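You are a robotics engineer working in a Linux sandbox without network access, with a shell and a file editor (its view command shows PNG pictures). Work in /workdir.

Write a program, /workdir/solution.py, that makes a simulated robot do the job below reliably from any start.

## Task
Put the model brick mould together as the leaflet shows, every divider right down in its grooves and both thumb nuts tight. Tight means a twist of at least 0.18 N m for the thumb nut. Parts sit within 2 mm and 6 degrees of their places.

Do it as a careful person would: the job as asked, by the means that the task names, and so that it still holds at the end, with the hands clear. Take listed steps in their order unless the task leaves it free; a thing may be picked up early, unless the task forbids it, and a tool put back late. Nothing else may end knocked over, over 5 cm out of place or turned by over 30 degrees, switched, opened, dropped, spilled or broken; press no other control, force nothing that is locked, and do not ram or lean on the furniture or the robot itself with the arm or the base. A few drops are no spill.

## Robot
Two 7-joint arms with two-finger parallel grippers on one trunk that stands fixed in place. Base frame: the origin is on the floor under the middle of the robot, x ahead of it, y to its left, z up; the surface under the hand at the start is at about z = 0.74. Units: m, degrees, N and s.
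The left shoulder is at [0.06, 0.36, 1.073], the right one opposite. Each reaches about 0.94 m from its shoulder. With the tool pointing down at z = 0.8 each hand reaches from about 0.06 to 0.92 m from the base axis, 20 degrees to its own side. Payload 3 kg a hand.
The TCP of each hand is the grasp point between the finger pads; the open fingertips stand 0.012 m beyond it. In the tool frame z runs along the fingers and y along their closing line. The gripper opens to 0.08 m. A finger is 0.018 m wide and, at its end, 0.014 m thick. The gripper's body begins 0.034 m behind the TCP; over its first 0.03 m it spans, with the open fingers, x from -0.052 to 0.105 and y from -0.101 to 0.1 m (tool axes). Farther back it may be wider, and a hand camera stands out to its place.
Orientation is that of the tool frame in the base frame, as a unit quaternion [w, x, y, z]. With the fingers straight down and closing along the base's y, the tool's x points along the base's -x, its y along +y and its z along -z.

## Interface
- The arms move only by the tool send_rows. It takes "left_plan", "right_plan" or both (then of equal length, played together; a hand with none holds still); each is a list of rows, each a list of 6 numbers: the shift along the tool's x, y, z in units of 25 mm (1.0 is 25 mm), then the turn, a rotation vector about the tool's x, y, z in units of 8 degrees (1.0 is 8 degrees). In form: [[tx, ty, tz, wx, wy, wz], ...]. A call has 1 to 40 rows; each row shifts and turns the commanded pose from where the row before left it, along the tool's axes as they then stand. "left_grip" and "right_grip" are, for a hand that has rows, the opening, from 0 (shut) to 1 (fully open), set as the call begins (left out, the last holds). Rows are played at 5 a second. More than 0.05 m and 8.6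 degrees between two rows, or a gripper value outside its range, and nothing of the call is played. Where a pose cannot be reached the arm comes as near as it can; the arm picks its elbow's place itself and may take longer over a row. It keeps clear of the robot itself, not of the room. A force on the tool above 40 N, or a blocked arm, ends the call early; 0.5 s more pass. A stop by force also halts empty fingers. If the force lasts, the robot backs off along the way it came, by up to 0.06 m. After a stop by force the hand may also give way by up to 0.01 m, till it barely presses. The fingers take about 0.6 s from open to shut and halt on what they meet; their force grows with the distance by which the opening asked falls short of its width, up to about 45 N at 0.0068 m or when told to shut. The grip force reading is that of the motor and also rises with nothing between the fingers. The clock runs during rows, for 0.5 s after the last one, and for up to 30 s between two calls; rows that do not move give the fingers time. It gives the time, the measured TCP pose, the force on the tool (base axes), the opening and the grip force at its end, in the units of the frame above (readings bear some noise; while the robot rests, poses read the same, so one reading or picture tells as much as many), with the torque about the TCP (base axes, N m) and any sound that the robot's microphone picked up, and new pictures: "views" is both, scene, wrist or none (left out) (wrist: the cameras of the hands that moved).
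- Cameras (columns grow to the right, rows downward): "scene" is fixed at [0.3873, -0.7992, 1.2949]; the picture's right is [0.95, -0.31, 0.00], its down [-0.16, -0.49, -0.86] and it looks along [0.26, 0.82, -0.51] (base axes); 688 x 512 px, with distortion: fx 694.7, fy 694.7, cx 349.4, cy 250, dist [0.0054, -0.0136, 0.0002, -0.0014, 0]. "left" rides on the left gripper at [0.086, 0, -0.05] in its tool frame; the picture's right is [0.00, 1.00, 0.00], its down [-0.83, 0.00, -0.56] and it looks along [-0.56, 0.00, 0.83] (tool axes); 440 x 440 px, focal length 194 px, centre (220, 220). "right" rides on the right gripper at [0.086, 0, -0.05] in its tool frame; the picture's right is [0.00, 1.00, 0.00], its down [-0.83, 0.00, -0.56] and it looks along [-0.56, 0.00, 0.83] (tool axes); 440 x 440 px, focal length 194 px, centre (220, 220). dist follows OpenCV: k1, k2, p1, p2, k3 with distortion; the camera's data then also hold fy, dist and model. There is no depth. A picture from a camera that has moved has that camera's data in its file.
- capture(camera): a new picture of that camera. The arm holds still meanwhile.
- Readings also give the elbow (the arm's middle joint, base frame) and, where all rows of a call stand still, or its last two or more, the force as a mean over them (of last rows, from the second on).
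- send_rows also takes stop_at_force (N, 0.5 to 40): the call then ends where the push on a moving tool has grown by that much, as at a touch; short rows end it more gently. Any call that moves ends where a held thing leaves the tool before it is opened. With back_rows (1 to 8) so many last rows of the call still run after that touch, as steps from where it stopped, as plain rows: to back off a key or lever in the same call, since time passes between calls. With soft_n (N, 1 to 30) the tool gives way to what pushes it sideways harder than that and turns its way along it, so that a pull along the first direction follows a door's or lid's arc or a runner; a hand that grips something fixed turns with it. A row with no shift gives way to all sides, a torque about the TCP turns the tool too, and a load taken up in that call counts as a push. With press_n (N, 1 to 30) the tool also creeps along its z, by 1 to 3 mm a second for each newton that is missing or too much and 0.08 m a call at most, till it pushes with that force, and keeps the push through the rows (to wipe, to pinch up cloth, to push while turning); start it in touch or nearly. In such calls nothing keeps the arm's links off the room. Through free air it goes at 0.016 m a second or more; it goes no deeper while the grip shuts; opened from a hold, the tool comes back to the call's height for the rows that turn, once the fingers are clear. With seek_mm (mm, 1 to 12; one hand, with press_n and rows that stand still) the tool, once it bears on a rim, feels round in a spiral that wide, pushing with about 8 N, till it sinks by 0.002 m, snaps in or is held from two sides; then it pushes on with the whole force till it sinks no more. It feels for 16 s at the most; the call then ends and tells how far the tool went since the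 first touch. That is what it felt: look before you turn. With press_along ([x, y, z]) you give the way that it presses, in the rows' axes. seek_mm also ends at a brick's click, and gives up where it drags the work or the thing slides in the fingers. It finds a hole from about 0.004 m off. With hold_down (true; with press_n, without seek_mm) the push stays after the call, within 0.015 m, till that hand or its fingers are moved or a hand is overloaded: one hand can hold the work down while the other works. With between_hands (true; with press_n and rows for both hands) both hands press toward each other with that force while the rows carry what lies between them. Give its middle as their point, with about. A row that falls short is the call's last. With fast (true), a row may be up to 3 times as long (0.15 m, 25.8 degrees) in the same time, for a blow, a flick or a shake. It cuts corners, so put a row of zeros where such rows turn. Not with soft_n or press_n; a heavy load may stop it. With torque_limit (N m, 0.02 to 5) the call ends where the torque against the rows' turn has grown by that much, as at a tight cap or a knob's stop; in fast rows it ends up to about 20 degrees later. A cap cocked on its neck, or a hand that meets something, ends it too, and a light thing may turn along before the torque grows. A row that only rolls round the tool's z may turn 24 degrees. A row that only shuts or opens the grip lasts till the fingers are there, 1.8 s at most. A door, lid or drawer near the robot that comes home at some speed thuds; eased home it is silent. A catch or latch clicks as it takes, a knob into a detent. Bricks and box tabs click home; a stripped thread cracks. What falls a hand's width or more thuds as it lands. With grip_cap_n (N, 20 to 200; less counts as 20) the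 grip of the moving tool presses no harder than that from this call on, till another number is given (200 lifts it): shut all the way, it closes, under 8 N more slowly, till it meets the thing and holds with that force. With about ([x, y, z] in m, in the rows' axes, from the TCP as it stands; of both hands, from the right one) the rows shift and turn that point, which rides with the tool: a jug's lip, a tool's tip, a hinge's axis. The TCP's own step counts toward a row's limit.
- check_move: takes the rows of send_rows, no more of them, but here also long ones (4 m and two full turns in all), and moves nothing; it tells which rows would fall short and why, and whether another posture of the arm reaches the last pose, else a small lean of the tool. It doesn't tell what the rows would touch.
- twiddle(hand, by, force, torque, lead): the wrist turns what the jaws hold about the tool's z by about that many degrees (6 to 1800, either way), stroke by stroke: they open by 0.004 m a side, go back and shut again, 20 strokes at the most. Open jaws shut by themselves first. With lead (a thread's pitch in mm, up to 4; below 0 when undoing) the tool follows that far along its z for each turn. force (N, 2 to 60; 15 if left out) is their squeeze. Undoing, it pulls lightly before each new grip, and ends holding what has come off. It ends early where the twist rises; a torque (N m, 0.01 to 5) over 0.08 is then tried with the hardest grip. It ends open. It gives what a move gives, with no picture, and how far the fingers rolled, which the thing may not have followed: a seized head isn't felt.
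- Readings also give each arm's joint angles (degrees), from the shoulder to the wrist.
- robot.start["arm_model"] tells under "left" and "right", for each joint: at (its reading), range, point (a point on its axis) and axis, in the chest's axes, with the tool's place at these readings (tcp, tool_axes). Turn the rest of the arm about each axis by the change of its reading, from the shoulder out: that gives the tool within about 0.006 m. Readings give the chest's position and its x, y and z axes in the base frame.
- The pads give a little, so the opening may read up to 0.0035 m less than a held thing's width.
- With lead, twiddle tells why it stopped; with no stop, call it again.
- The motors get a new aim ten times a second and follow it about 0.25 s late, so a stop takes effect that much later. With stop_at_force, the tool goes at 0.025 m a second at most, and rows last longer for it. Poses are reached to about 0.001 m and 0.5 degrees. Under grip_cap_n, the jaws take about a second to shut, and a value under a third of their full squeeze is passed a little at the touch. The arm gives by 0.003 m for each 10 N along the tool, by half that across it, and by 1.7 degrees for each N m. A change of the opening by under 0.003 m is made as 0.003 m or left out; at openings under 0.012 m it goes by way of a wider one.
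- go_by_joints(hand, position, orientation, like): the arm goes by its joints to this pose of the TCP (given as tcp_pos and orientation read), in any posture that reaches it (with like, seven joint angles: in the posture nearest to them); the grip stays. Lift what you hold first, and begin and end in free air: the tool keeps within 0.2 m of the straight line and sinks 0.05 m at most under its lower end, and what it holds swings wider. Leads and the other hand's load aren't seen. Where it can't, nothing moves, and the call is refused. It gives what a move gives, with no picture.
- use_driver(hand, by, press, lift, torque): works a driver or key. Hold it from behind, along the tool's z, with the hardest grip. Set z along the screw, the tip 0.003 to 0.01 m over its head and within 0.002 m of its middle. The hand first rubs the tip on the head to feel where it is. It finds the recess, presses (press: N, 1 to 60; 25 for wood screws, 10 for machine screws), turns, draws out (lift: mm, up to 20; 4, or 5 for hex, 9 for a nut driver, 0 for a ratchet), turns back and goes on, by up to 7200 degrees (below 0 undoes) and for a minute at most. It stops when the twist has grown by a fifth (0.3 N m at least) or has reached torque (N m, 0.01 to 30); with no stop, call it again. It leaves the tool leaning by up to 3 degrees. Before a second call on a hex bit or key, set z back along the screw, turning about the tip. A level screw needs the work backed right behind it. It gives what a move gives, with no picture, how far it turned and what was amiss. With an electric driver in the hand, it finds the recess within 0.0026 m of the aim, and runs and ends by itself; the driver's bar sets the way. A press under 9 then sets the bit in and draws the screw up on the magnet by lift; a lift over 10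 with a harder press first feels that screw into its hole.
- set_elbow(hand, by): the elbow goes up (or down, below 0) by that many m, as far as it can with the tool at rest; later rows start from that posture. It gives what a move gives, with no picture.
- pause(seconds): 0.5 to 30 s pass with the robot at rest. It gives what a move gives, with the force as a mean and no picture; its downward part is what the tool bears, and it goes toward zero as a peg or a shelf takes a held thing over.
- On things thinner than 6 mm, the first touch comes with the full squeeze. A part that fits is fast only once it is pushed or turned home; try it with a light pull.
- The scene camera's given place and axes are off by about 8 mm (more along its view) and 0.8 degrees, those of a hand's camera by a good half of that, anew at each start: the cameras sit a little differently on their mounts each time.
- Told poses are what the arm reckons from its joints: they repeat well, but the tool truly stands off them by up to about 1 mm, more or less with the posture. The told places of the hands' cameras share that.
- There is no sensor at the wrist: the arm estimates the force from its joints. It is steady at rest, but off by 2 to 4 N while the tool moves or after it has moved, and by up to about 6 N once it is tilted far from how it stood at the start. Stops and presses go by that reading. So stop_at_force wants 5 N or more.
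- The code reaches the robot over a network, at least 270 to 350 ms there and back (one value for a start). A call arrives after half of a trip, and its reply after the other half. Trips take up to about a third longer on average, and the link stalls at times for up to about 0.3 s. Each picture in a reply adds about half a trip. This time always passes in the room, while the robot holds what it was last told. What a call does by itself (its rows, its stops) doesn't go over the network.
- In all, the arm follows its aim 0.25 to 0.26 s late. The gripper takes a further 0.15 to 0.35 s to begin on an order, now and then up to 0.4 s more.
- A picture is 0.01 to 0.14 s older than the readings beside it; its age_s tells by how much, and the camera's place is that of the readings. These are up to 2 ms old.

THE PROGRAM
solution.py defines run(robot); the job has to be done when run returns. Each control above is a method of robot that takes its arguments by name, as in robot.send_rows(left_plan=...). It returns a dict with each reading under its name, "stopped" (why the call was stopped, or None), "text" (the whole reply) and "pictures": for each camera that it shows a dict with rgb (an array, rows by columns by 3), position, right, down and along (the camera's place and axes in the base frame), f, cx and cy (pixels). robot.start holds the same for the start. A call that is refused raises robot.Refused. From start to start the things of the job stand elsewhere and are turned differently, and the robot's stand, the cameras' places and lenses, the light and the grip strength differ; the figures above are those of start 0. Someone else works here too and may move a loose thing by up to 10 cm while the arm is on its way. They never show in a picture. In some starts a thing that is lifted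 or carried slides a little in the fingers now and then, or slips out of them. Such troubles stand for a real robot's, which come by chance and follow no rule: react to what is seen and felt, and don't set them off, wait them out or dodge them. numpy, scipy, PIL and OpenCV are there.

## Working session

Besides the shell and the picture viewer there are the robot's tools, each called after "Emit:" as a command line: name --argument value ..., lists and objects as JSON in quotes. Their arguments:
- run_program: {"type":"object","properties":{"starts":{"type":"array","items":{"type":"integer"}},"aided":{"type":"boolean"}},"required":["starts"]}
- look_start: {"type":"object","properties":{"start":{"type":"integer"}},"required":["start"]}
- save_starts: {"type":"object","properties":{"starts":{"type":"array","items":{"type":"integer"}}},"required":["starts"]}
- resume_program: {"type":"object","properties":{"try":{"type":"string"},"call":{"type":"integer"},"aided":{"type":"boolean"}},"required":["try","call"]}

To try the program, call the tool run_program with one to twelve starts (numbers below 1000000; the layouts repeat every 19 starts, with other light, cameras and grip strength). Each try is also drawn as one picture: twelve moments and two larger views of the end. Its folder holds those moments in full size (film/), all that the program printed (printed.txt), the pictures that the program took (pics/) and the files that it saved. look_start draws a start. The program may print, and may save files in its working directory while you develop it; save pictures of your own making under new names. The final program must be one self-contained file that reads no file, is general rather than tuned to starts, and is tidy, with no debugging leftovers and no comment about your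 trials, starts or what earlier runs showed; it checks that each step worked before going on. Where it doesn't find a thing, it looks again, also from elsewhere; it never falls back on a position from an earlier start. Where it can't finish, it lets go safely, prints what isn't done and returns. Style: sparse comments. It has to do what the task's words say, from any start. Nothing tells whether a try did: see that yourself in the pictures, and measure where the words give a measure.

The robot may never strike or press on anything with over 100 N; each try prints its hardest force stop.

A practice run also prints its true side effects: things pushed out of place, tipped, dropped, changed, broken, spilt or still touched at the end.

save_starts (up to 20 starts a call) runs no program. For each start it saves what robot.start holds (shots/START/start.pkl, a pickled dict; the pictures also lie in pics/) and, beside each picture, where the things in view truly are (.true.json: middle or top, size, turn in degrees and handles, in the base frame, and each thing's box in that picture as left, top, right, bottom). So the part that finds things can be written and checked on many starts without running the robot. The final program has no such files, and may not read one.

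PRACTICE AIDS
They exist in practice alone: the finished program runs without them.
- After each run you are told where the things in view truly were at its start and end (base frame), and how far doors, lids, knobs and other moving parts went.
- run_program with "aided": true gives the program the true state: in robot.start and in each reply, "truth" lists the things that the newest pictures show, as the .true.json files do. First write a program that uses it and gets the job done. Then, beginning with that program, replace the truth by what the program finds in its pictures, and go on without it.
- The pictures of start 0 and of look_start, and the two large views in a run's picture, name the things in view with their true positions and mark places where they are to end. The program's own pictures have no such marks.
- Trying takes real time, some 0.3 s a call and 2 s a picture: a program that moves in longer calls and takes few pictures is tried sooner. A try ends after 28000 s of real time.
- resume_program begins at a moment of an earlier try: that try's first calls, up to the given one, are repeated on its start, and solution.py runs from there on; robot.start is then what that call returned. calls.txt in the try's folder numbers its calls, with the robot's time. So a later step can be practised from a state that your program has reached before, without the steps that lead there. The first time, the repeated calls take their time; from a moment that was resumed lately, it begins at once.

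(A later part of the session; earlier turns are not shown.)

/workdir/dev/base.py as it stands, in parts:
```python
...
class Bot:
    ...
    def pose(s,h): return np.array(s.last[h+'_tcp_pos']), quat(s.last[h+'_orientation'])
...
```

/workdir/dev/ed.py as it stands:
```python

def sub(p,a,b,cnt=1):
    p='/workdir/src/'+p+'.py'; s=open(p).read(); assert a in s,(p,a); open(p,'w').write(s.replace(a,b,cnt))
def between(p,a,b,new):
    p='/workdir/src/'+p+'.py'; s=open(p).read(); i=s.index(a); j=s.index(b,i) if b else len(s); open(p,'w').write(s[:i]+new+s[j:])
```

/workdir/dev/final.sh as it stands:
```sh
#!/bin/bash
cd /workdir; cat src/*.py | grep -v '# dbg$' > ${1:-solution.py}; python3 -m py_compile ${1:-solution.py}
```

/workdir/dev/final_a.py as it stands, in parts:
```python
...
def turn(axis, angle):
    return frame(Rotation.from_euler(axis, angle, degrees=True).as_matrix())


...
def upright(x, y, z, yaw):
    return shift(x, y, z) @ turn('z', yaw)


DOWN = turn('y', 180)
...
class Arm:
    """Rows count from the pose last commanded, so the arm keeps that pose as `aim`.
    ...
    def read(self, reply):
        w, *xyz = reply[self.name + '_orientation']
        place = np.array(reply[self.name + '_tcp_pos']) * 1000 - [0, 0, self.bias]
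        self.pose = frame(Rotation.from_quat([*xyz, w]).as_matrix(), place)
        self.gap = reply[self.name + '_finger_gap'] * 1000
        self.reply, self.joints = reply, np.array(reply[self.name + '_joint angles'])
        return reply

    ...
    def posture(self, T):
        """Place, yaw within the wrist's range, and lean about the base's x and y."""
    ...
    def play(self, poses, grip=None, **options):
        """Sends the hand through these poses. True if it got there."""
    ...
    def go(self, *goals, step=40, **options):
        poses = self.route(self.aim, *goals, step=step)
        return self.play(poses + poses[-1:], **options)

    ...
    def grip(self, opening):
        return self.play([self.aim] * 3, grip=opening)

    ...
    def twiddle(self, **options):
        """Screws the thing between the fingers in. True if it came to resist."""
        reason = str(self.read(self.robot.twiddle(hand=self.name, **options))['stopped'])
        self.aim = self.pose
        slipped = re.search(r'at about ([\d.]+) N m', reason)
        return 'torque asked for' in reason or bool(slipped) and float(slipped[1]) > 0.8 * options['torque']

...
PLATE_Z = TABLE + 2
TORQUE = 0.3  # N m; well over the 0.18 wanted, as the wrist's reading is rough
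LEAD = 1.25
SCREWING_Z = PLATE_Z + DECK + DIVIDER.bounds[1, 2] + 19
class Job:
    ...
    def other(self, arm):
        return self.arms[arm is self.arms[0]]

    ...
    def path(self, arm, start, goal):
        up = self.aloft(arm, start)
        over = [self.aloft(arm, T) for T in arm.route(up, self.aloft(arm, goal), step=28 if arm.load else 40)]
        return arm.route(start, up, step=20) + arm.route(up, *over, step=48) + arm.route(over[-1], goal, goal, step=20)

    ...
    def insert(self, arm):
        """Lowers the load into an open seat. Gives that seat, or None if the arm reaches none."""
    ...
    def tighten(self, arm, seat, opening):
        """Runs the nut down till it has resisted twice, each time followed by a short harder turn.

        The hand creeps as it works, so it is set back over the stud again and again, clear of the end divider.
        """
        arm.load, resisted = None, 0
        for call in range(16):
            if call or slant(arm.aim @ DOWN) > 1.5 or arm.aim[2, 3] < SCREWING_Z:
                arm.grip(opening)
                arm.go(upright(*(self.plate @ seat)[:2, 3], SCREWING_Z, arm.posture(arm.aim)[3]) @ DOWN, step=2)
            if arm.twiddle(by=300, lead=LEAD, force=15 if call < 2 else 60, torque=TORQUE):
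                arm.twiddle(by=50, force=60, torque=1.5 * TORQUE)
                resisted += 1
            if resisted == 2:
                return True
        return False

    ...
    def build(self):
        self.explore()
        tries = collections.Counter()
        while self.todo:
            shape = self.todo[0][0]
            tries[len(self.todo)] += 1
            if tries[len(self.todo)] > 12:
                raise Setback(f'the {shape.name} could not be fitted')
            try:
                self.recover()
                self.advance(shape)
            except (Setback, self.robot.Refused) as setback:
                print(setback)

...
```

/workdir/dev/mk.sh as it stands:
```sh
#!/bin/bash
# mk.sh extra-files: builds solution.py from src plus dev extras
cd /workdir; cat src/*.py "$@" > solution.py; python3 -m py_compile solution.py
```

```bash
cd /workdir; cat > dev/x_tq.py <<'E'

def run(robot):
    arm = Arm(robot, 'right'); other = Arm(robot, 'left')
    if other.gap < 30: arm = other
    home = arm.pose.copy(); print(arm.name, home[:3, 3], arm.gap)
    def one(torque, force):
        arm.grip(35.4)
        arm.go(upright(*home[:2, 3], home[2, 3] if abs(home[2,3]-816) < 2 else 816, arm.posture(arm.aim)[3]) @ DOWN, step=2)
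        t = arm.reply['time']; r = arm.read(robot.twiddle(hand=arm.name, by=300, lead=1.25, force=force, torque=torque)); arm.aim = arm.pose
        print(torque, round(r['time'] - t), r.get('fingers rolled'), str(r['stopped'])[-40:], arm.pose[2, 3].round(1))
    for k in range(10): one(0.2, 15 if k < 2 else 60)
    for q in (0.2, 0.22, 0.22, 0.22, 0.25, 0.25, 0.25): one(q, 60)
    def tq():
        return np.mean([arm.read(robot.pause(seconds=0.5))[arm.name + '_torque'][2] for _ in range(8)]).round(2)
    arm.grip(35.4); arm.go(upright(*home[:2, 3], 816, arm.posture(arm.aim)[3]) @ DOWN, step=2)
    for shut in (False, True, True):
        arm.grip(35.4); arm.play([arm.aim @ turn('z', -8 * k) for k in (1, 2, 3)] + [arm.aim @ turn('z', -24)])
        if shut: arm.shut(25.4)
        out = [tq()]
        for _ in range(3):
            arm.play([arm.aim @ turn('z', 4 * k) for k in (1, 2)]); out.append(tq())
        print('shut', shut, arm.gap, out)
E
dev/mk.sh dev/dbg.py dev/x_tq.py; sed -n 372,378p runs/031_start1007/calls.txt
```

```text
372 1221.9 s send_rows
373 1224.3 s send_rows
374 1224.6 s capture
375 1227.4 s send_rows
376 1228.8 s send_rows
377 1247.6 s twiddle
378 1249.5 s send_rows
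```

Emit:
resume_program --try "031_start1007" --call 376

```text
start 1007: the program ran to its end; ended at 1496 s after 169 calls; force stops 0; side effects: none; picture: runs/032_start1007/film.png
truly, at the start (base frame, m): mould plate middle [0.695, 0.023, 0.768], turned -115.0 degrees; slotted spine middle [0.775, 0.305, 0.764], turned -98.0 degrees; mould divider middle [0.579, 0.391, 0.769], turned -98.0 degrees; mould divider middle [0.564, 0.272, 0.769], turned -98.0 degrees; mould divider middle [0.644, 0.383, 0.769], turned -98.0 degrees; mould divider middle [0.628, 0.264, 0.769], turned -98.0 degrees; mould divider middle [0.701, 0.315, 0.769], turned -98.0 degrees; side rail middle [0.749, -0.264, 0.762], turned -92.0 degrees; clamp bar middle [0.636, -0.171, 0.752], turned -92.0 degrees; side rail middle [0.814, -0.266, 0.762], turned -92.0 degrees; clamp bar middle [0.635, -0.231, 0.752], turned -92.0 degrees; thumb nut middle [0.598, -0.295, 0.761], turned -92.0 degrees; thumb nut middle [0.656, -0.346, 0.761], turned -92.0 degrees; clamp parts board middle [0.709, -0.263, 0.744], turned -92.0 degrees; divider parts board middle [0.681, 0.318, 0.75], turned -98.0 degrees
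truly, at the end (base frame, m): mould plate middle [0.695, 0.02, 0.768], turned -117.0 degrees; slotted spine middle [0.695, 0.02, 0.767], turned -117.0 degrees; mould divider middle [0.73, 0.087, 0.777], turned 152.0 degrees; mould divider middle [0.678, -0.014, 0.777], turned 152.0 degrees; mould divider middle [0.712, 0.053, 0.777], turned 153.0 degrees; mould divider middle [0.661, -0.048, 0.777], turned 152.0 degrees; mould divider middle [0.695, 0.02, 0.777], turned 153.0 degrees; side rail middle [0.673, 0.031, 0.767], turned -117.0 degrees; clamp bar middle [0.651, -0.066, 0.782], turned -118.0 degrees; side rail middle [0.717, 0.008, 0.767], turned 63.0 degrees; clamp bar middle [0.739, 0.106, 0.782], turned -117.0 degrees; thumb nut middle [0.651, -0.067, 0.8], turned -104.0 degrees; thumb nut middle [0.739, 0.106, 0.808], turned -52.0 degrees; divider parts board middle [0.681, 0.317, 0.75], turned -97.0 degrees; mould leaflet middle [0.976, 0.004, 0.873], turned -91.0 degrees; clamp parts board middle [0.709, -0.263, 0.744], turned -92.0 degrees
right [ 589.9 -479.5  929.5] 41.6
0.2 3 0.0 the jaws are shut, and hold nothing 815.5
0.2 3 0.0 the jaws are shut, and hold nothing 815.5
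0.2 3 0.0 the jaws are shut, and hold nothing 816.5
0.2 3 0.0 the jaws are shut, and hold nothing 815.8
0.2 3 0.0 the jaws are shut, and hold nothing 816.6
0.2 3 0.0 the jaws are shut, and hold nothing 815.4
0.2 3 0.0 the jaws are shut, and hold nothing 816.6
0.2 3 0.0 the jaws are shut, and hold nothing 815.5
0.2 3 0.0 the jaws are shut, and hold nothing 816.1
0.2 3 0.0 the jaws are shut, and hold nothing 816.1
0.2 3 0.0 the jaws are shut, and hold nothing 816.1
0.22 3 0.0 the jaws are shut, and hold nothing 816.1
0.22 3 0.0 the jaws are shut, and hold nothing 816.1
0.22 3 0.0 the jaws are shut, and hold nothing 816.2
0.25 3 0.0 the jaws are shut, and hold nothing 815.1
0.25 3 0.0 the jaws are shut, and hold nothing 816.4
0.25 3 0.0 the jaws are shut, and hold nothing 816.3
shut False 35.1 [np.float64(-0.12), np.float64(-0.19), np.float64(-0.14), np.float64(0.04)]
shut True 0.0 [np.float64(-0.09), np.float64(0.07), np.float64(-0.09), np.float64(-0.1)]
shut True 0.0 [np.float64(0.03), np.float64(-0.08), np.float64(0.11), np.float64(-0.18)]
```

```bash
cd /workdir; python3 - <<'E'
s=open('dev/x_tq.py').read()
s=s.replace("    if other.gap < 30: arm = other\n","    if other.pose[2, 3] < 850: arm = other\n")
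s=s[:s.index("    def tq():")]
s=s.replace("(0.2, 0.22, 0.22, 0.22, 0.25, 0.25, 0.25)","(0.2, 0.22, 0.22, 0.22, 0.25, 0.25)")
open('dev/x_tq.py','w').write(s)
E
dev/mk.sh dev/dbg.py dev/x_tq.py
```

```text
(no output)
```

Emit:
resume_program --try "031_start1007" --call 376

```text
start 1007: the program ran to its end; ended at 1585 s after 48 calls; force stops 0; side effects: none; picture: runs/033_start1007/film.png
truly, at the start (base frame, m): mould plate middle [0.695, 0.023, 0.768], turned -115.0 degrees; slotted spine middle [0.775, 0.305, 0.764], turned -98.0 degrees; mould divider middle [0.579, 0.391, 0.769], turned -98.0 degrees; mould divider middle [0.564, 0.272, 0.769], turned -98.0 degrees; mould divider middle [0.644, 0.383, 0.769], turned -98.0 degrees; mould divider middle [0.628, 0.264, 0.769], turned -98.0 degrees; mould divider middle [0.701, 0.315, 0.769], turned -98.0 degrees; side rail middle [0.749, -0.264, 0.762], turned -92.0 degrees; clamp bar middle [0.636, -0.171, 0.752], turned -92.0 degrees; side rail middle [0.814, -0.266, 0.762], turned -92.0 degrees; clamp bar middle [0.635, -0.231, 0.752], turned -92.0 degrees; thumb nut middle [0.598, -0.295, 0.761], turned -92.0 degrees; thumb nut middle [0.656, -0.346, 0.761], turned -92.0 degrees; clamp parts board middle [0.709, -0.263, 0.744], turned -92.0 degrees; divider parts board middle [0.681, 0.318, 0.75], turned -98.0 degrees
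truly, at the end (base frame, m): mould plate middle [0.695, 0.021, 0.768], turned -117.0 degrees; slotted spine middle [0.695, 0.021, 0.767], turned -117.0 degrees; mould divider middle [0.73, 0.089, 0.777], turned 153.0 degrees; mould divider middle [0.678, -0.012, 0.777], turned 153.0 degrees; mould divider middle [0.713, 0.055, 0.777], turned 152.0 degrees; mould divider middle [0.661, -0.046, 0.777], turned 153.0 degrees; mould divider middle [0.695, 0.021, 0.777], turned 153.0 degrees; side rail middle [0.673, 0.033, 0.767], turned -117.0 degrees; clamp bar middle [0.652, -0.065, 0.782], turned -118.0 degrees; side rail middle [0.717, 0.01, 0.767], turned 63.0 degrees; clamp bar middle [0.739, 0.108, 0.782], turned -117.0 degrees; thumb nut middle [0.651, -0.065, 0.8], turned -104.0 degrees; thumb nut middle [0.739, 0.108, 0.8], turned -80.0 degrees; divider parts board middle [0.681, 0.317, 0.75], turned -97.0 degrees; mould leaflet middle [0.976, 0.004, 0.873], turned -91.0 degrees; clamp parts board middle [0.709, -0.263, 0.744], turned -92.0 degrees
left [738.9 106.6 814.7] 35.6
0.2 19 300.0 None 813.7
0.2 27 300.0 None 814.1
0.2 20 300.0 None 814.5
0.2 30 300.0 None 814.0
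0.2 29 300.0 None 814.4
0.2 30 300.0 None 813.6
0.2 20 300.0 None 814.1
0.2 25 79.0 t the wrist rose to the torque asked for 814.1
0.2 14 13.0 t the wrist rose to the torque asked for 815.4
0.2 13 2.0 t the wrist rose to the torque asked for 814.3
0.2 14 1.0 t the wrist rose to the torque asked for 814.5
0.22 13 2.0 t the wrist rose to the torque asked for 814.4
0.22 13 0.0 t the wrist rose to the torque asked for 814.3
0.22 14 17.0 t the wrist rose to the torque asked for 814.1
0.25 14 16.0 t the wrist rose to the torque asked for 815.4
0.25 15 16.0 t the wrist rose to the torque asked for 814.6
```

```bash
cd /workdir; python3 - <<'E'
import sys; sys.path.insert(0,'dev')
from ed import *
sub('g_job',"TORQUE = 0.3  # N m; well over the 0.18 wanted, as the wrist's reading is rough\n",
 "TORQUES = [0.3] * 9 + [0.2] * 7  # N m for each go at a nut: well over the 0.18 wanted, less if the fingers slip first\n")
sub('g_job',"        for call in range(16):\n","        for call, torque in enumerate(TORQUES):\n")
sub('g_job',"force=15 if call < 2 else 60, torque=TORQUE):\n                arm.twiddle(by=50, force=60, torque=1.5 * TORQUE)",
 "force=15 if call < 2 else 60, torque=torque):\n                arm.twiddle(by=50, force=60, torque=0.45)")
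E
grep -n "TORQUE" src/*.py | cut -c1-150; ls runs/030_start1000/pics | grep png | sed -n 20,62p | tr '\n' ' '; grep -n capture runs/030_start1000/calls.txt | sed -n 17,60p | cut -d: -f2 | awk '{printf "%s@%d ",$1,$2}'
```

```text
src/g_job.py:8:TORQUES = [0.3] * 9 + [0.2] * 7  # N m for each go at a nut: well over the 0.18 wanted, less if the fingers slip first
src/g_job.py:478:        for call, torque in enumerate(TORQUES):
048_left.png 050_left.png 059_left.png 061_left.png 064_left.png 067_left.png 069_left.png 075_left.png 077_left.png 080_left.png 083_left.png 085_left.png 091_left.png 093_left.png 095_left.png 098_left.png 100_left.png 105_left.png 108_left.png 110_left.png 117_left.png 120_left.png 122_left.png 125_left.png 127_left.png 136_left.png 143_left.png 145_left.png 154_left.png 159_left.png 161_left.png 163_left.png 166_left.png 168_left.png 176_left.png 192_left.png 203_right.png 205_right.png 229_right.png 232_right.png 235_right.png 237_right.png 240_right.png 37@110 39@113 46@126 48@130 50@134 52@151 54@153 59@162 61@166 63@170 65@192 67@195 72@203 74@207 76@211 78@232 80@235 85@244 87@248 89@252 95@286 97@290 99@294 101@310 103@313 111@328 117@348 119@351 127@368 132@373 134@377 136@381 138@399 140@402 148@417 163@439 173@455 175@458 197@493 200@499 203@504 205@513 207@523 210@528 
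```

```bash
cd /workdir; python3 - <<'E'
import cv2,numpy as np,glob
def sheet(d,tags,out,cols=4,size=330):
    ims=[]
    for t in tags:
        f=glob.glob(f'runs/{d}/pics/{t:03d}_*.png')[0]; im=cv2.resize(cv2.imread(f),(size,size),interpolation=cv2.INTER_AREA); cv2.putText(im,str(t),(4,16),0,0.6,(0,0,255),2); ims.append(im)
    while len(ims)%cols: ims.append(ims[0]*0)
    cv2.imwrite(out,np.vstack([np.hstack(ims[i:i+cols]) for i in range(0,len(ims),cols)]))
sheet('030_start1000',[48,50,59,61,67,69,75,83,85,91,100,105],'m1.png')
E
```

```text
(no output)
```

View /workdir/m1.png

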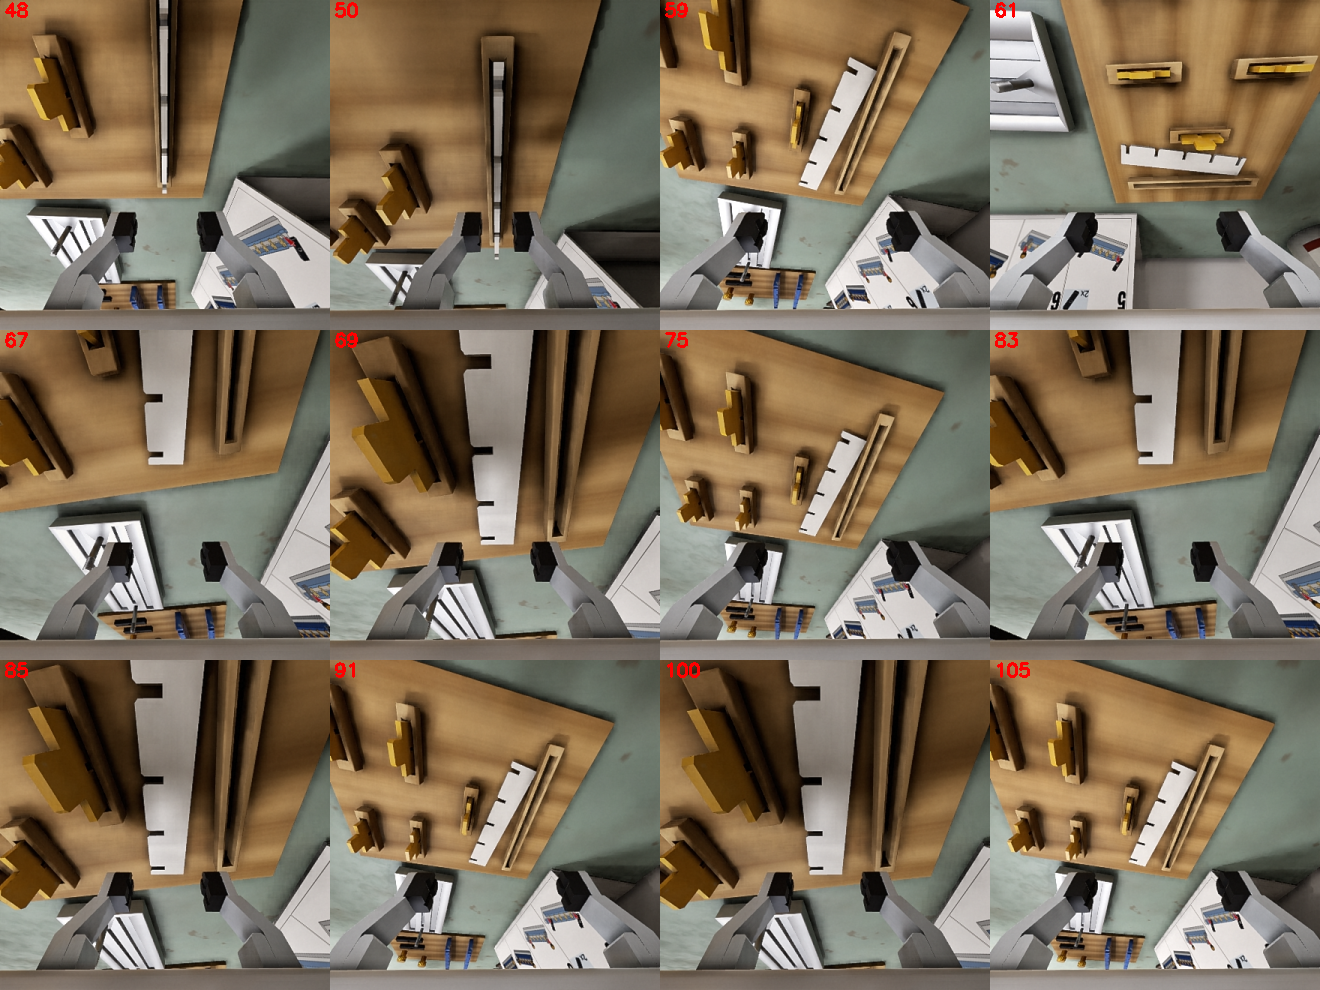

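```bash
cd /workdir; python3 - <<'E'
import sys; sys.path.insert(0,'dev')
from ed import *
sub('g_job',"if tries[len(self.todo)] > 12:","if tries[len(self.todo)] > 24:")
sub('g_job',"TORQUES = [0.3] * 9 + [0.2] * 7  # N m for each go at a nut: well over the 0.18 wanted, less if the fingers slip first\n",
 "# N m asked in each go at a nut. The reading is rough, so it is well over 0.18 unless the fingers slip first.\nTORQUES = [0.3] * 9 + [0.2] * 7\n")
E
dev/final.sh; python3 dev/unused.py solution.py; cp solution.py dev/final_b.py; diff dev/final_a.py dev/final_b.py
```

```text
arg doubt arm
1192c1192,1193
< TORQUE = 0.3  # N m; well over the 0.18 wanted, as the wrist's reading is rough
---
> # N m asked in each go at a nut. The reading is rough, so it is well over 0.18 unless the fingers slip first.
> TORQUES = [0.3] * 9 + [0.2] * 7
1642c1643
<         for call in range(16):
---
>         for call, torque in enumerate(TORQUES):
1646,1647c1647,1648
<             if arm.twiddle(by=300, lead=LEAD, force=15 if call < 2 else 60, torque=TORQUE):
<                 arm.twiddle(by=50, force=60, torque=1.5 * TORQUE)
---
>             if arm.twiddle(by=300, lead=LEAD, force=15 if call < 2 else 60, torque=torque):
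>                 arm.twiddle(by=50, force=60, torque=0.45)
1754c1755
<             if tries[len(self.todo)] > 12:
---
>             if tries[len(self.todo)] > 24:
```

Emit:
run_program --starts '[1010,1011,1012,1013,1014,1015,1016,1017,1018,1019]'

```text
start 1010: the program ran to its end; ended at 1326 s after 418 calls; force stops 0; side effects: none; picture: runs/034_start1010/film.png
truly, at the start (base frame, m): mould plate middle [0.66, 0.075, 0.768], turned -110.0 degrees; slotted spine middle [0.79, 0.36, 0.764], turned -89.0 degrees; mould divider middle [0.584, 0.416, 0.769], turned -89.0 degrees; mould divider middle [0.586, 0.296, 0.769], turned -89.0 degrees; mould divider middle [0.649, 0.417, 0.769], turned -89.0 degrees; mould divider middle [0.651, 0.297, 0.769], turned -89.0 degrees; mould divider middle [0.715, 0.358, 0.769], turned -89.0 degrees; side rail middle [0.755, -0.237, 0.762], turned -91.0 degrees; clamp bar middle [0.642, -0.145, 0.752], turned -91.0 degrees; side rail middle [0.82, -0.238, 0.762], turned -91.0 degrees; clamp bar middle [0.641, -0.205, 0.752], turned -91.0 degrees; thumb nut middle [0.605, -0.269, 0.761], turned -91.0 degrees; thumb nut middle [0.664, -0.32, 0.761], turned -91.0 degrees; clamp parts board middle [0.715, -0.236, 0.744], turned -91.0 degrees; divider parts board middle [0.695, 0.358, 0.75], turned -89.0 degrees; mould leaflet middle [0.975, 0.065, 0.873], turned -90.0 degrees
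truly, at the end (base frame, m): mould plate middle [0.659, 0.075, 0.768], turned -110.0 degrees; mould divider middle [0.685, 0.146, 0.777], turned 160.0 degrees; mould divider middle [0.645, 0.039, 0.777], turned 159.0 degrees; mould divider middle [0.671, 0.11, 0.777], turned 159.0 degrees; mould divider middle [0.632, 0.004, 0.777], turned 160.0 degrees; mould divider middle [0.658, 0.075, 0.777], turned 160.0 degrees; side rail middle [0.635, 0.083, 0.767], turned -110.0 degrees; clamp bar middle [0.625, -0.016, 0.782], turned -111.0 degrees; side rail middle [0.682, 0.066, 0.767], turned 70.0 degrees; clamp bar middle [0.692, 0.165, 0.782], turned -110.0 degrees; thumb nut middle [0.625, -0.016, 0.8], turned -115.0 degrees; thumb nut middle [0.692, 0.166, 0.8], turned -169.0 degrees; divider parts board middle [0.695, 0.358, 0.75], turned -89.0 degrees; clamp parts board middle [0.715, -0.236, 0.744], turned -91.0 degrees
the nut slipped out of the fingers
The mould is together and both nuts are tight.

start 1011: the program ran to its end; ended at 1296 s after 399 calls; force stops 1, the hardest at 40 N; side effects: none; picture: runs/034_start1011/film.png
truly, at the start (base frame, m): mould plate middle [0.679, 0.065, 0.768], turned -90.0 degrees; slotted spine middle [0.78, 0.331, 0.764], turned -92.0 degrees; mould divider middle [0.578, 0.399, 0.769], turned -92.0 degrees; mould divider middle [0.573, 0.279, 0.769], turned -92.0 degrees; mould divider middle [0.643, 0.397, 0.769], turned -92.0 degrees; mould divider middle [0.638, 0.277, 0.769], turned -92.0 degrees; mould divider middle [0.705, 0.334, 0.769], turned -92.0 degrees; side rail middle [0.749, -0.208, 0.762], turned -86.0 degrees; clamp bar middle [0.628, -0.125, 0.752], turned -86.0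 degrees; side rail middle [0.813, -0.204, 0.762], turned -86.0 degrees; clamp bar middle [0.632, -0.185, 0.752], turned -86.0 degrees; thumb nut middle [0.601, -0.252, 0.761], turned -86.0 degrees; thumb nut middle [0.664, -0.298, 0.761], turned -86.0 degrees; clamp parts board middle [0.709, -0.21, 0.744], turned -86.0 degrees; divider parts board middle [0.685, 0.335, 0.75], turned -92.0 degrees; mould leaflet middle [0.975, 0.065, 0.873], turned -90.0 degrees
truly, at the end (base frame, m): mould plate middle [0.678, 0.065, 0.768], turned -90.0 degrees; slotted spine middle [0.678, 0.065, 0.767], turned -90.0 degrees; mould divider middle [0.679, 0.141, 0.777], turned 180.0 degrees; mould divider middle [0.679, 0.027, 0.777], turned 180.0 degrees; mould divider middle [0.679, 0.103, 0.777], turned -180.0 degrees; mould divider middle [0.679, -0.011, 0.777], turned -180.0 degrees; mould divider middle [0.679, 0.065, 0.777], turned -180.0 degrees; side rail middle [0.653, 0.065, 0.767], turned -90.0 degrees; clamp bar middle [0.679, -0.031, 0.782], turned -90.0 degrees; side rail middle [0.704, 0.065, 0.767], turned 90.0 degrees; clamp bar middle [0.679, 0.162, 0.782], turned -91.0 degrees; thumb nut middle [0.679, -0.032, 0.8], turned -119.0 degrees; thumb nut middle [0.678, 0.162, 0.8], turned -64.0 degrees; divider parts board middle [0.685, 0.335, 0.75], turned -92.0 degrees; clamp parts board middle [0.709, -0.21, 0.744], turned -86.0 degrees
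The mould is together and both nuts are tight.

start 1012: the program ran to its end; ended at 1232 s after 378 calls; force stops 0; side effects: none; picture: runs/034_start1012/film.png
truly, at the start (base frame, m): mould plate middle [0.67, -0.028, 0.768], turned -100.0 degrees; slotted spine middle [0.808, 0.265, 0.764], turned -88.0 degrees; mould divider middle [0.602, 0.319, 0.769], turned -88.0 degrees; mould divider middle [0.605, 0.199, 0.769], turned -88.0 degrees; mould divider middle [0.667, 0.321, 0.769], turned -88.0 degrees; mould divider middle [0.67, 0.201, 0.769], turned -88.0 degrees; mould divider middle [0.733, 0.263, 0.769], turned -88.0 degrees; side rail middle [0.75, -0.32, 0.762], turned -90.0 degrees; clamp bar middle [0.635, -0.23, 0.752], turned -90.0 degrees; side rail middle [0.815, -0.32, 0.762], turned -90.0 degrees; clamp bar middle [0.635, -0.29, 0.752], turned -90.0 degrees; thumb nut middle [0.6, -0.355, 0.761], turned -90.0 degrees; thumb nut middle [0.66, -0.405, 0.761], turned -90.0 degrees; divider parts board middle [0.713, 0.262, 0.75], turned -88.0 degrees; clamp parts board middle [0.71, -0.32, 0.744], turned -90.0 degrees
truly, at the end (base frame, m): mould plate middle [0.671, -0.028, 0.768], turned -99.0 degrees; slotted spine middle [0.671, -0.028, 0.767], turned -99.0 degrees; mould divider middle [0.683, 0.047, 0.777], turned 170.0 degrees; mould divider middle [0.664, -0.065, 0.777], turned 170.0 degrees; mould divider middle [0.677, 0.01, 0.777], turned 170.0 degrees; mould divider middle [0.658, -0.103, 0.777], turned 170.0 degrees; mould divider middle [0.67, -0.028, 0.777], turned 170.0 degrees; side rail middle [0.646, -0.024, 0.767], turned -99.0 degrees; clamp bar middle [0.686, 0.068, 0.782], turned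 -100.0 degrees; side rail middle [0.695, -0.032, 0.767], turned 81.0 degrees; clamp bar middle [0.655, -0.123, 0.782], turned -100.0 degrees; thumb nut middle [0.687, 0.068, 0.8], turned -88.0 degrees; thumb nut middle [0.655, -0.124, 0.8], turned -88.0 degrees; clamp parts board middle [0.71, -0.32, 0.744], turned -90.0 degrees; divider parts board middle [0.713, 0.262, 0.75], turned -88.0 degrees; sealed plaster tub middle [0.985, 0.565, 0.803], turned -75.0 degrees
The mould is together and both nuts are tight.

start 1013: the program ran to its end; ended at 1207 s after 380 calls; force stops 0; side effects: none; picture: runs/034_start1013/film.png
truly, at the start (base frame, m): mould plate middle [0.67, 0.071, 0.768], turned -70.0 degrees; slotted spine middle [0.795, 0.347, 0.764], turned -89.0 degrees; mould divider middle [0.59, 0.405, 0.769], turned -89.0 degrees; mould divider middle [0.591, 0.285, 0.769], turned -89.0 degrees; mould divider middle [0.655, 0.406, 0.769], turned -89.0 degrees; mould divider middle [0.656, 0.286, 0.769], turned -89.0 degrees; mould divider middle [0.72, 0.346, 0.769], turned -89.0 degrees; side rail middle [0.75, -0.22, 0.762], turned -90.0 degrees; clamp bar middle [0.635, -0.13, 0.752], turned -90.0 degrees; side rail middle [0.815, -0.22, 0.762], turned -90.0 degrees; clamp bar middle [0.635, -0.19, 0.752], turned -90.0 degrees; thumb nut middle [0.6, -0.255, 0.761], turned -90.0 degrees; thumb nut middle [0.66, -0.305, 0.761], turned -90.0 degrees; clamp parts board middle [0.71, -0.22, 0.744], turned -90.0 degrees; divider parts board middle [0.7, 0.346, 0.75], turned -89.0 degrees
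truly, at the end (base frame, m): mould plate middle [0.669, 0.073, 0.768], turned -70.0 degrees; slotted spine middle [0.669, 0.073, 0.767], turned -70.0 degrees; mould divider middle [0.643, 0.144, 0.777], turned -160.0 degrees; mould divider middle [0.683, 0.037, 0.777], turned -160.0 degrees; mould divider middle [0.696, 0.002, 0.777], turned -160.0 degrees; mould divider middle [0.669, 0.073, 0.777], turned -160.0 degrees; mould divider middle [0.656, 0.109, 0.777], turned -160.0 degrees; side rail middle [0.645, 0.064, 0.767], turned -70.0 degrees; clamp bar middle [0.703, -0.017, 0.782], turned -70.0 degrees; side rail middle [0.693, 0.082, 0.767], turned 110.0 degrees; clamp bar middle [0.635, 0.165, 0.782], turned -70.0 degrees; thumb nut middle [0.703, -0.018, 0.8], turned -106.0 degrees; thumb nut middle [0.635, 0.164, 0.8], turned -90.0 degrees; divider parts board middle [0.7, 0.346, 0.75], turned -89.0 degrees; clamp parts board middle [0.71, -0.22, 0.744], turned -90.0 degrees
The mould is together and both nuts are tight.

start 1014: the program ran to its end; ended at 1224 s after 377 calls; force stops 0; side effects: none; picture: runs/034_start1014/film.png
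truly, at the start (base frame, m): mould plate middle [0.666, -0.028, 0.768], turned -77.0 degrees; slotted spine middle [0.773, 0.258, 0.764], turned -93.0 degrees; mould divider middle [0.572, 0.328, 0.769], turned -93.0 degrees; mould divider middle [0.566, 0.208, 0.769], turned -93.0 degrees; mould divider middle [0.637, 0.325, 0.769], turned -93.0 degrees; mould divider middle [0.631, 0.205, 0.769], turned -93.0 degrees; mould divider middle [0.699, 0.261, 0.769], turned -93.0 degrees; side rail middle [0.755, -0.336, 0.762], turned -91.0 degrees; clamp bar middle [0.642, -0.244, 0.752], turned -91.0 degrees; side rail middle [0.82, -0.337, 0.762], turned -91.0 degrees; clamp bar middle [0.641, -0.304, 0.752], turned -91.0 degrees; thumb nut middle [0.605, -0.368, 0.761], turned -91.0 degrees; thumb nut middle [0.664, -0.419, 0.761], turned -91.0 degrees; divider parts board middle [0.679, 0.262, 0.75], turned -93.0 degrees; clamp parts board middle [0.715, -0.335, 0.744], turned -91.0 degrees
truly, at the end (base frame, m): mould plate middle [0.666, -0.03, 0.768], turned -77.0 degrees; slotted spine middle [0.666, -0.03, 0.767], turned -77.0 degrees; mould divider middle [0.683, -0.104, 0.777], turned -167.0 degrees; mould divider middle [0.657, 0.007, 0.777], turned -167.0 degrees; mould divider middle [0.649, 0.044, 0.777], turned -167.0 degrees; mould divider middle [0.665, -0.03, 0.777], turned -167.0 degrees; mould divider middle [0.674, -0.067, 0.777], turned -167.0 degrees; side rail middle [0.641, -0.035, 0.767], turned -77.0 degrees; clamp bar middle [0.644, 0.065, 0.782], turned -77.0 degrees; side rail middle [0.69, -0.024, 0.767], turned 103.0 degrees; clamp bar middle [0.688, -0.124, 0.782], turned -77.0 degrees; thumb nut middle [0.687, -0.125,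 0.8], turned -116.0 degrees; thumb nut middle [0.644, 0.065, 0.8], turned -100.0 degrees; clamp parts board middle [0.715, -0.335, 0.744], turned -91.0 degrees; divider parts board middle [0.679, 0.262, 0.75], turned -93.0 degrees; sealed plaster tub middle [0.985, 0.565, 0.803], turned -75.0 degrees
The mould is together and both nuts are tight.

start 1015: the program ran to its end; ended at 1261 s after 408 calls; force stops 1, the hardest at 40 N; side effects: none; picture: runs/034_start1015/film.png
truly, at the start (base frame, m): mould plate middle [0.715, 0.05, 0.768], turned -97.0 degrees; slotted spine middle [0.824, 0.344, 0.764], turned -90.0 degrees; mould divider middle [0.619, 0.404, 0.769], turned -90.0 degrees; mould divider middle [0.619, 0.284, 0.769], turned -90.0 degrees; mould divider middle [0.684, 0.404, 0.769], turned -90.0 degrees; mould divider middle [0.684, 0.284, 0.769], turned -90.0 degrees; mould divider middle [0.749, 0.344, 0.769], turned -90.0 degrees; side rail middle [0.8, -0.22, 0.762], turned -90.0 degrees; clamp bar middle [0.685, -0.13, 0.752], turned -90.0 degrees; side rail middle [0.875, -0.238, 0.762], turned -95.0 degrees; clamp bar middle [0.685, -0.19, 0.752], turned -90.0 degrees; thumb nut middle [0.65, -0.255, 0.761], turned -90.0 degrees; thumb nut middle [0.71, -0.305, 0.761], turned -90.0 degrees; clamp parts board middle [0.76, -0.22, 0.744], turned -90.0 degrees; divider parts board middle [0.729, 0.344, 0.75], turned -90.0 degrees
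truly, at the end (base frame, m): mould plate middle [0.714, 0.049, 0.768], turned -96.0 degrees; slotted spine middle [0.715, 0.05, 0.767], turned -96.0 degrees; mould divider middle [0.723, 0.125, 0.777], turned 173.0 degrees; mould divider middle [0.711, 0.012, 0.777], turned 174.0 degrees; mould divider middle [0.719, 0.087, 0.777], turned 173.0 degrees; mould divider middle [0.706, -0.026, 0.777], turned 174.0 degrees; mould divider middle [0.715, 0.05, 0.777], turned 174.0 degrees; side rail middle [0.69, 0.052, 0.767], turned -96.0 degrees; clamp bar middle [0.704, -0.046, 0.782], turned -97.0 degrees; side rail middle [0.739, 0.047, 0.767], turned 84.0 degrees; clamp bar middle [0.726, 0.146, 0.782], turned 83.0 degrees; thumb nut middle [0.704, -0.047, 0.8], turned -105.0 degrees; thumb nut middle [0.725, 0.146, 0.8], turned -81.0 degrees; divider parts board middle [0.729, 0.344, 0.75], turned -90.0 degrees; clamp parts board middle [0.76, -0.22, 0.744], turned -90.0 degrees
The mould is together and both nuts are tight.

start 1016: the program ran to its end; ended at 1281 s after 405 calls; force stops 0; side effects: none; picture: runs/034_start1016/film.png
truly, at the start (base frame, m): mould plate middle [0.689, 0.1, 0.768], turned -100.0 degrees; slotted spine middle [0.794, 0.392, 0.764], turned -92.0 degrees; mould divider middle [0.591, 0.459, 0.769], turned -92.0 degrees; mould divider middle [0.587, 0.339, 0.769], turned -92.0 degrees; mould divider middle [0.656, 0.457, 0.769], turned -92.0 degrees; mould divider middle [0.652, 0.337, 0.769], turned -92.0 degrees; mould divider middle [0.719, 0.395, 0.769], turned -92.0 degrees; side rail middle [0.754, -0.169, 0.762], turned -90.0 degrees; clamp bar middle [0.64, -0.078, 0.752], turned -90.0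 degrees; side rail middle [0.819, -0.17, 0.762], turned -90.0 degrees; clamp bar middle [0.639, -0.138, 0.752], turned -90.0 degrees; thumb nut middle [0.604, -0.203, 0.761], turned -90.0 degrees; thumb nut middle [0.663, -0.253, 0.761], turned -90.0 degrees; divider parts board middle [0.699, 0.395, 0.75], turned -92.0 degrees; clamp parts board middle [0.714, -0.169, 0.744], turned -90.0 degrees
truly, at the end (base frame, m): mould plate middle [0.689, 0.1, 0.768], turned -100.0 degrees; slotted spine middle [0.689, 0.101, 0.767], turned -100.0 degrees; mould divider middle [0.703, 0.175, 0.777], turned 170.0 degrees; mould divider middle [0.683, 0.063, 0.777], turned 170.0 degrees; mould divider middle [0.696, 0.138, 0.777], turned 170.0 degrees; mould divider middle [0.676, 0.026, 0.777], turned 170.0 degrees; mould divider middle [0.69, 0.101, 0.777], turned 170.0 degrees; side rail middle [0.665, 0.105, 0.767], turned -100.0 degrees; clamp bar middle [0.673, 0.005, 0.782], turned -100.0 degrees; side rail middle [0.714, 0.097, 0.767], turned 80.0 degrees; clamp bar middle [0.706, 0.197, 0.782], turned -100.0 degrees; thumb nut middle [0.673, 0.005, 0.8], turned -126.0 degrees; thumb nut middle [0.706, 0.196, 0.8], turned -33.0 degrees; divider parts board middle [0.699, 0.395, 0.75], turned -92.0 degrees; clamp parts board middle [0.714, -0.169, 0.744], turned -90.0 degrees
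The mould is together and both nuts are tight.

start 1017: the program ran to its end; ended at 1248 s after 388 calls; force stops 0; side effects: none; picture: runs/034_start1017/film.png
truly, at the start (base frame, m): mould plate middle [0.678, 0.101, 0.768], turned -101.0 degrees; slotted spine middle [0.786, 0.38, 0.764], turned -98.0 degrees; mould divider middle [0.591, 0.468, 0.769], turned -98.0 degrees; mould divider middle [0.574, 0.349, 0.769], turned -98.0 degrees; mould divider middle [0.655, 0.459, 0.769], turned -98.0 degrees; mould divider middle [0.639, 0.34, 0.769], turned -98.0 degrees; mould divider middle [0.711, 0.39, 0.769], turned -98.0 degrees; side rail middle [0.747, -0.175, 0.762], turned -85.0 degrees; clamp bar middle [0.626, -0.095, 0.752], turned -85.0 degrees; side rail middle [0.812, -0.17, 0.762], turned -85.0 degrees; clamp bar middle [0.63, -0.155, 0.752], turned -85.0 degrees; thumb nut middle [0.601, -0.222, 0.761], turned -85.0 degrees; thumb nut middle [0.664, -0.267, 0.761], turned -85.0 degrees; clamp parts board middle [0.707, -0.179, 0.744], turned -85.0 degrees; divider parts board middle [0.692, 0.393, 0.75], turned -98.0 degrees
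truly, at the end (base frame, m): mould plate middle [0.677, 0.1, 0.768], turned -101.0 degrees; slotted spine middle [0.678, 0.101, 0.767], turned -101.0 degrees; mould divider middle [0.692, 0.175, 0.777], turned 169.0 degrees; mould divider middle [0.671, 0.063, 0.777], turned 169.0 degrees; mould divider middle [0.685, 0.138, 0.777], turned 169.0 degrees; mould divider middle [0.663, 0.026, 0.777], turned 169.0 degrees; mould divider middle [0.678, 0.101, 0.777], turned 169.0 degrees; side rail middle [0.653, 0.105, 0.767], turned -101.0 degrees; clamp bar middle [0.659, 0.005, 0.782], turned -101.0 degrees; side rail middle [0.702, 0.096, 0.767], turned 79.0 degrees; clamp bar middle [0.697, 0.196, 0.782], turned -101.0 degrees; thumb nut middle [0.659, 0.005, 0.8], turned -100.0 degrees; thumb nut middle [0.696, 0.196, 0.8], turned -73.0 degrees; divider parts board middle [0.692, 0.393, 0.75], turned -98.0 degrees; clamp parts board middle [0.708, -0.179, 0.744], turned -85.0 degrees
The mould is together and both nuts are tight.

start 1018: the program ran to its end; ended at 1363 s after 440 calls; force stops 0; side effects: none; picture: runs/034_start1018/film.png
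truly, at the start (base frame, m): mould plate middle [0.726, 0.104, 0.768], turned -92.0 degrees; slotted spine middle [0.846, 0.396, 0.764], turned -93.0 degrees; mould divider middle [0.645, 0.467, 0.769], turned -93.0 degrees; mould divider middle [0.639, 0.347, 0.769], turned -93.0 degrees; mould divider middle [0.71, 0.463, 0.769], turned -93.0 degrees; mould divider middle [0.703, 0.343, 0.769], turned -93.0 degrees; mould divider middle [0.771, 0.4, 0.769], turned -93.0 degrees; side rail middle [0.803, -0.179, 0.762], turned -91.0 degrees; clamp bar middle [0.69, -0.086, 0.752], turned -91.0 degrees; side rail middle [0.868, -0.18, 0.762], turned -91.0 degrees; clamp bar middle [0.689, -0.146, 0.752], turned -91.0 degrees; thumb nut middle [0.652, -0.211, 0.761], turned -91.0 degrees; thumb nut middle [0.711, -0.262, 0.761], turned -91.0 degrees; clamp parts board middle [0.763, -0.178, 0.744], turned -91.0 degrees
truly, at the end (base frame, m): mould plate middle [0.725, 0.105, 0.768], turned -92.0 degrees; slotted spine middle [0.726, 0.105, 0.767], turned -92.0 degrees; mould divider middle [0.728, 0.181, 0.777], turned 178.0 degrees; mould divider middle [0.725, 0.067, 0.777], turned 178.0 degrees; mould divider middle [0.727, 0.143, 0.777], turned 178.0 degrees; mould divider middle [0.724, 0.029, 0.777], turned 178.0 degrees; mould divider middle [0.726, 0.105, 0.777], turned 178.0 degrees; side rail middle [0.7, 0.106, 0.767], turned -92.0 degrees; clamp bar middle [0.723, 0.008, 0.782], turned -92.0 degrees; side rail middle [0.751, 0.105, 0.767], turned 88.0 degrees; clamp bar middle [0.727, 0.202, 0.782], turned -91.0 degrees; thumb nut middle [0.722, 0.008, 0.8], turned -104.0 degrees; thumb nut middle [0.728, 0.202, 0.8], turned -119.0 degrees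; divider parts board middle [0.751, 0.401, 0.75], turned -93.0 degrees; clamp parts board middle [0.763, -0.178, 0.744], turned -91.0 degrees
the rail slipped out of the fingers
the nut has been moved
The mould is together and both nuts are tight.

start 1019: the program ran to its end; ended at 1344 s after 431 calls; force stops 0; side effects: none; picture: runs/034_start1019/film.png
truly, at the start (base frame, m): mould plate middle [0.669, 0.084, 0.768], turned -92.0 degrees; slotted spine middle [0.803, 0.357, 0.764], turned -88.0 degrees; mould divider middle [0.597, 0.411, 0.769], turned -88.0 degrees; mould divider middle [0.6, 0.291, 0.769], turned -88.0 degrees; mould divider middle [0.662, 0.413, 0.769], turned -88.0 degrees; mould divider middle [0.665, 0.293, 0.769], turned -88.0 degrees; mould divider middle [0.728, 0.355, 0.769], turned -88.0 degrees; side rail middle [0.747, -0.199, 0.762], turned -86.0 degrees; clamp bar middle [0.626, -0.118, 0.752], turned -86.0 degrees; side rail middle [0.812, -0.195, 0.762], turned -86.0 degrees; clamp bar middle [0.63, -0.178, 0.752], turned -86.0 degrees; thumb nut middle [0.6, -0.245, 0.761], turned -86.0 degrees; thumb nut middle [0.663, -0.291, 0.761], turned -86.0 degrees; clamp parts board middle [0.707, -0.202, 0.744], turned -86.0 degrees; divider parts board middle [0.708, 0.354, 0.75], turned -88.0 degrees
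truly, at the end (base frame, m): mould plate middle [0.668, 0.085, 0.768], turned -92.0 degrees; slotted spine middle [0.668, 0.085, 0.767], turned -92.0 degrees; mould divider middle [0.671, 0.161, 0.777], turned 178.0 degrees; mould divider middle [0.667, 0.047, 0.777], turned 178.0 degrees; mould divider middle [0.67, 0.123, 0.777], turned 178.0 degrees; mould divider middle [0.665, 0.009, 0.777], turned 178.0 degrees; mould divider middle [0.668, 0.085, 0.777], turned 178.0 degrees; side rail middle [0.643, 0.086, 0.767], turned -92.0 degrees; clamp bar middle [0.664, -0.011, 0.782], turned -92.0 degrees; side rail middle [0.693, 0.085, 0.767], turned 88.0 degrees; clamp bar middle [0.672, 0.182, 0.782], turned -92.0 degrees; thumb nut middle [0.664, -0.012, 0.8], turned -75.0 degrees; thumb nut middle [0.671, 0.182, 0.8], turned -30.0 degrees; divider parts board middle [0.708, 0.354, 0.75], turned -88.0 degrees; clamp parts board middle [0.707, -0.202, 0.744], turned -86.0 degrees
the divider slipped out of the fingers
the divider slipped out of the fingers
The mould is together and both nuts are tight.
```

```bash
cd /workdir; cat > dev/sheet.py <<'E'
import cv2,numpy as np,glob,sys
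def sheet(files,out,cols=4,size=330):
    ims=[]
    for f in files:
        im=cv2.resize(cv2.imread(f),(size,size),interpolation=cv2.INTER_AREA); cv2.putText(im,f.split('start')[1][:4]+' '+f.split('/')[-1][:3],(4,16),0,0.6,(0,0,255),2); ims.append(im)
    while len(ims)%cols: ims.append(ims[0]*0)
    cv2.imwrite(out,np.vstack([np.hstack(ims[i:i+cols]) for i in range(0,len(ims),cols)]))
if __name__=='__main__':
    sheet([sorted(glob.glob(d+'/pics/*.png'))[-1] for d in sorted(glob.glob('/workdir/runs/'+sys.argv[1]+'_start*'))],'/workdir/m1.png',4,380)
E
python3 dev/sheet.py 034; grep -c twiddle runs/034_*/calls.txt | cut -d: -f2 | tr '\n' ' '
```

```text
22 22 22 22 22 22 22 22 21 22 
```

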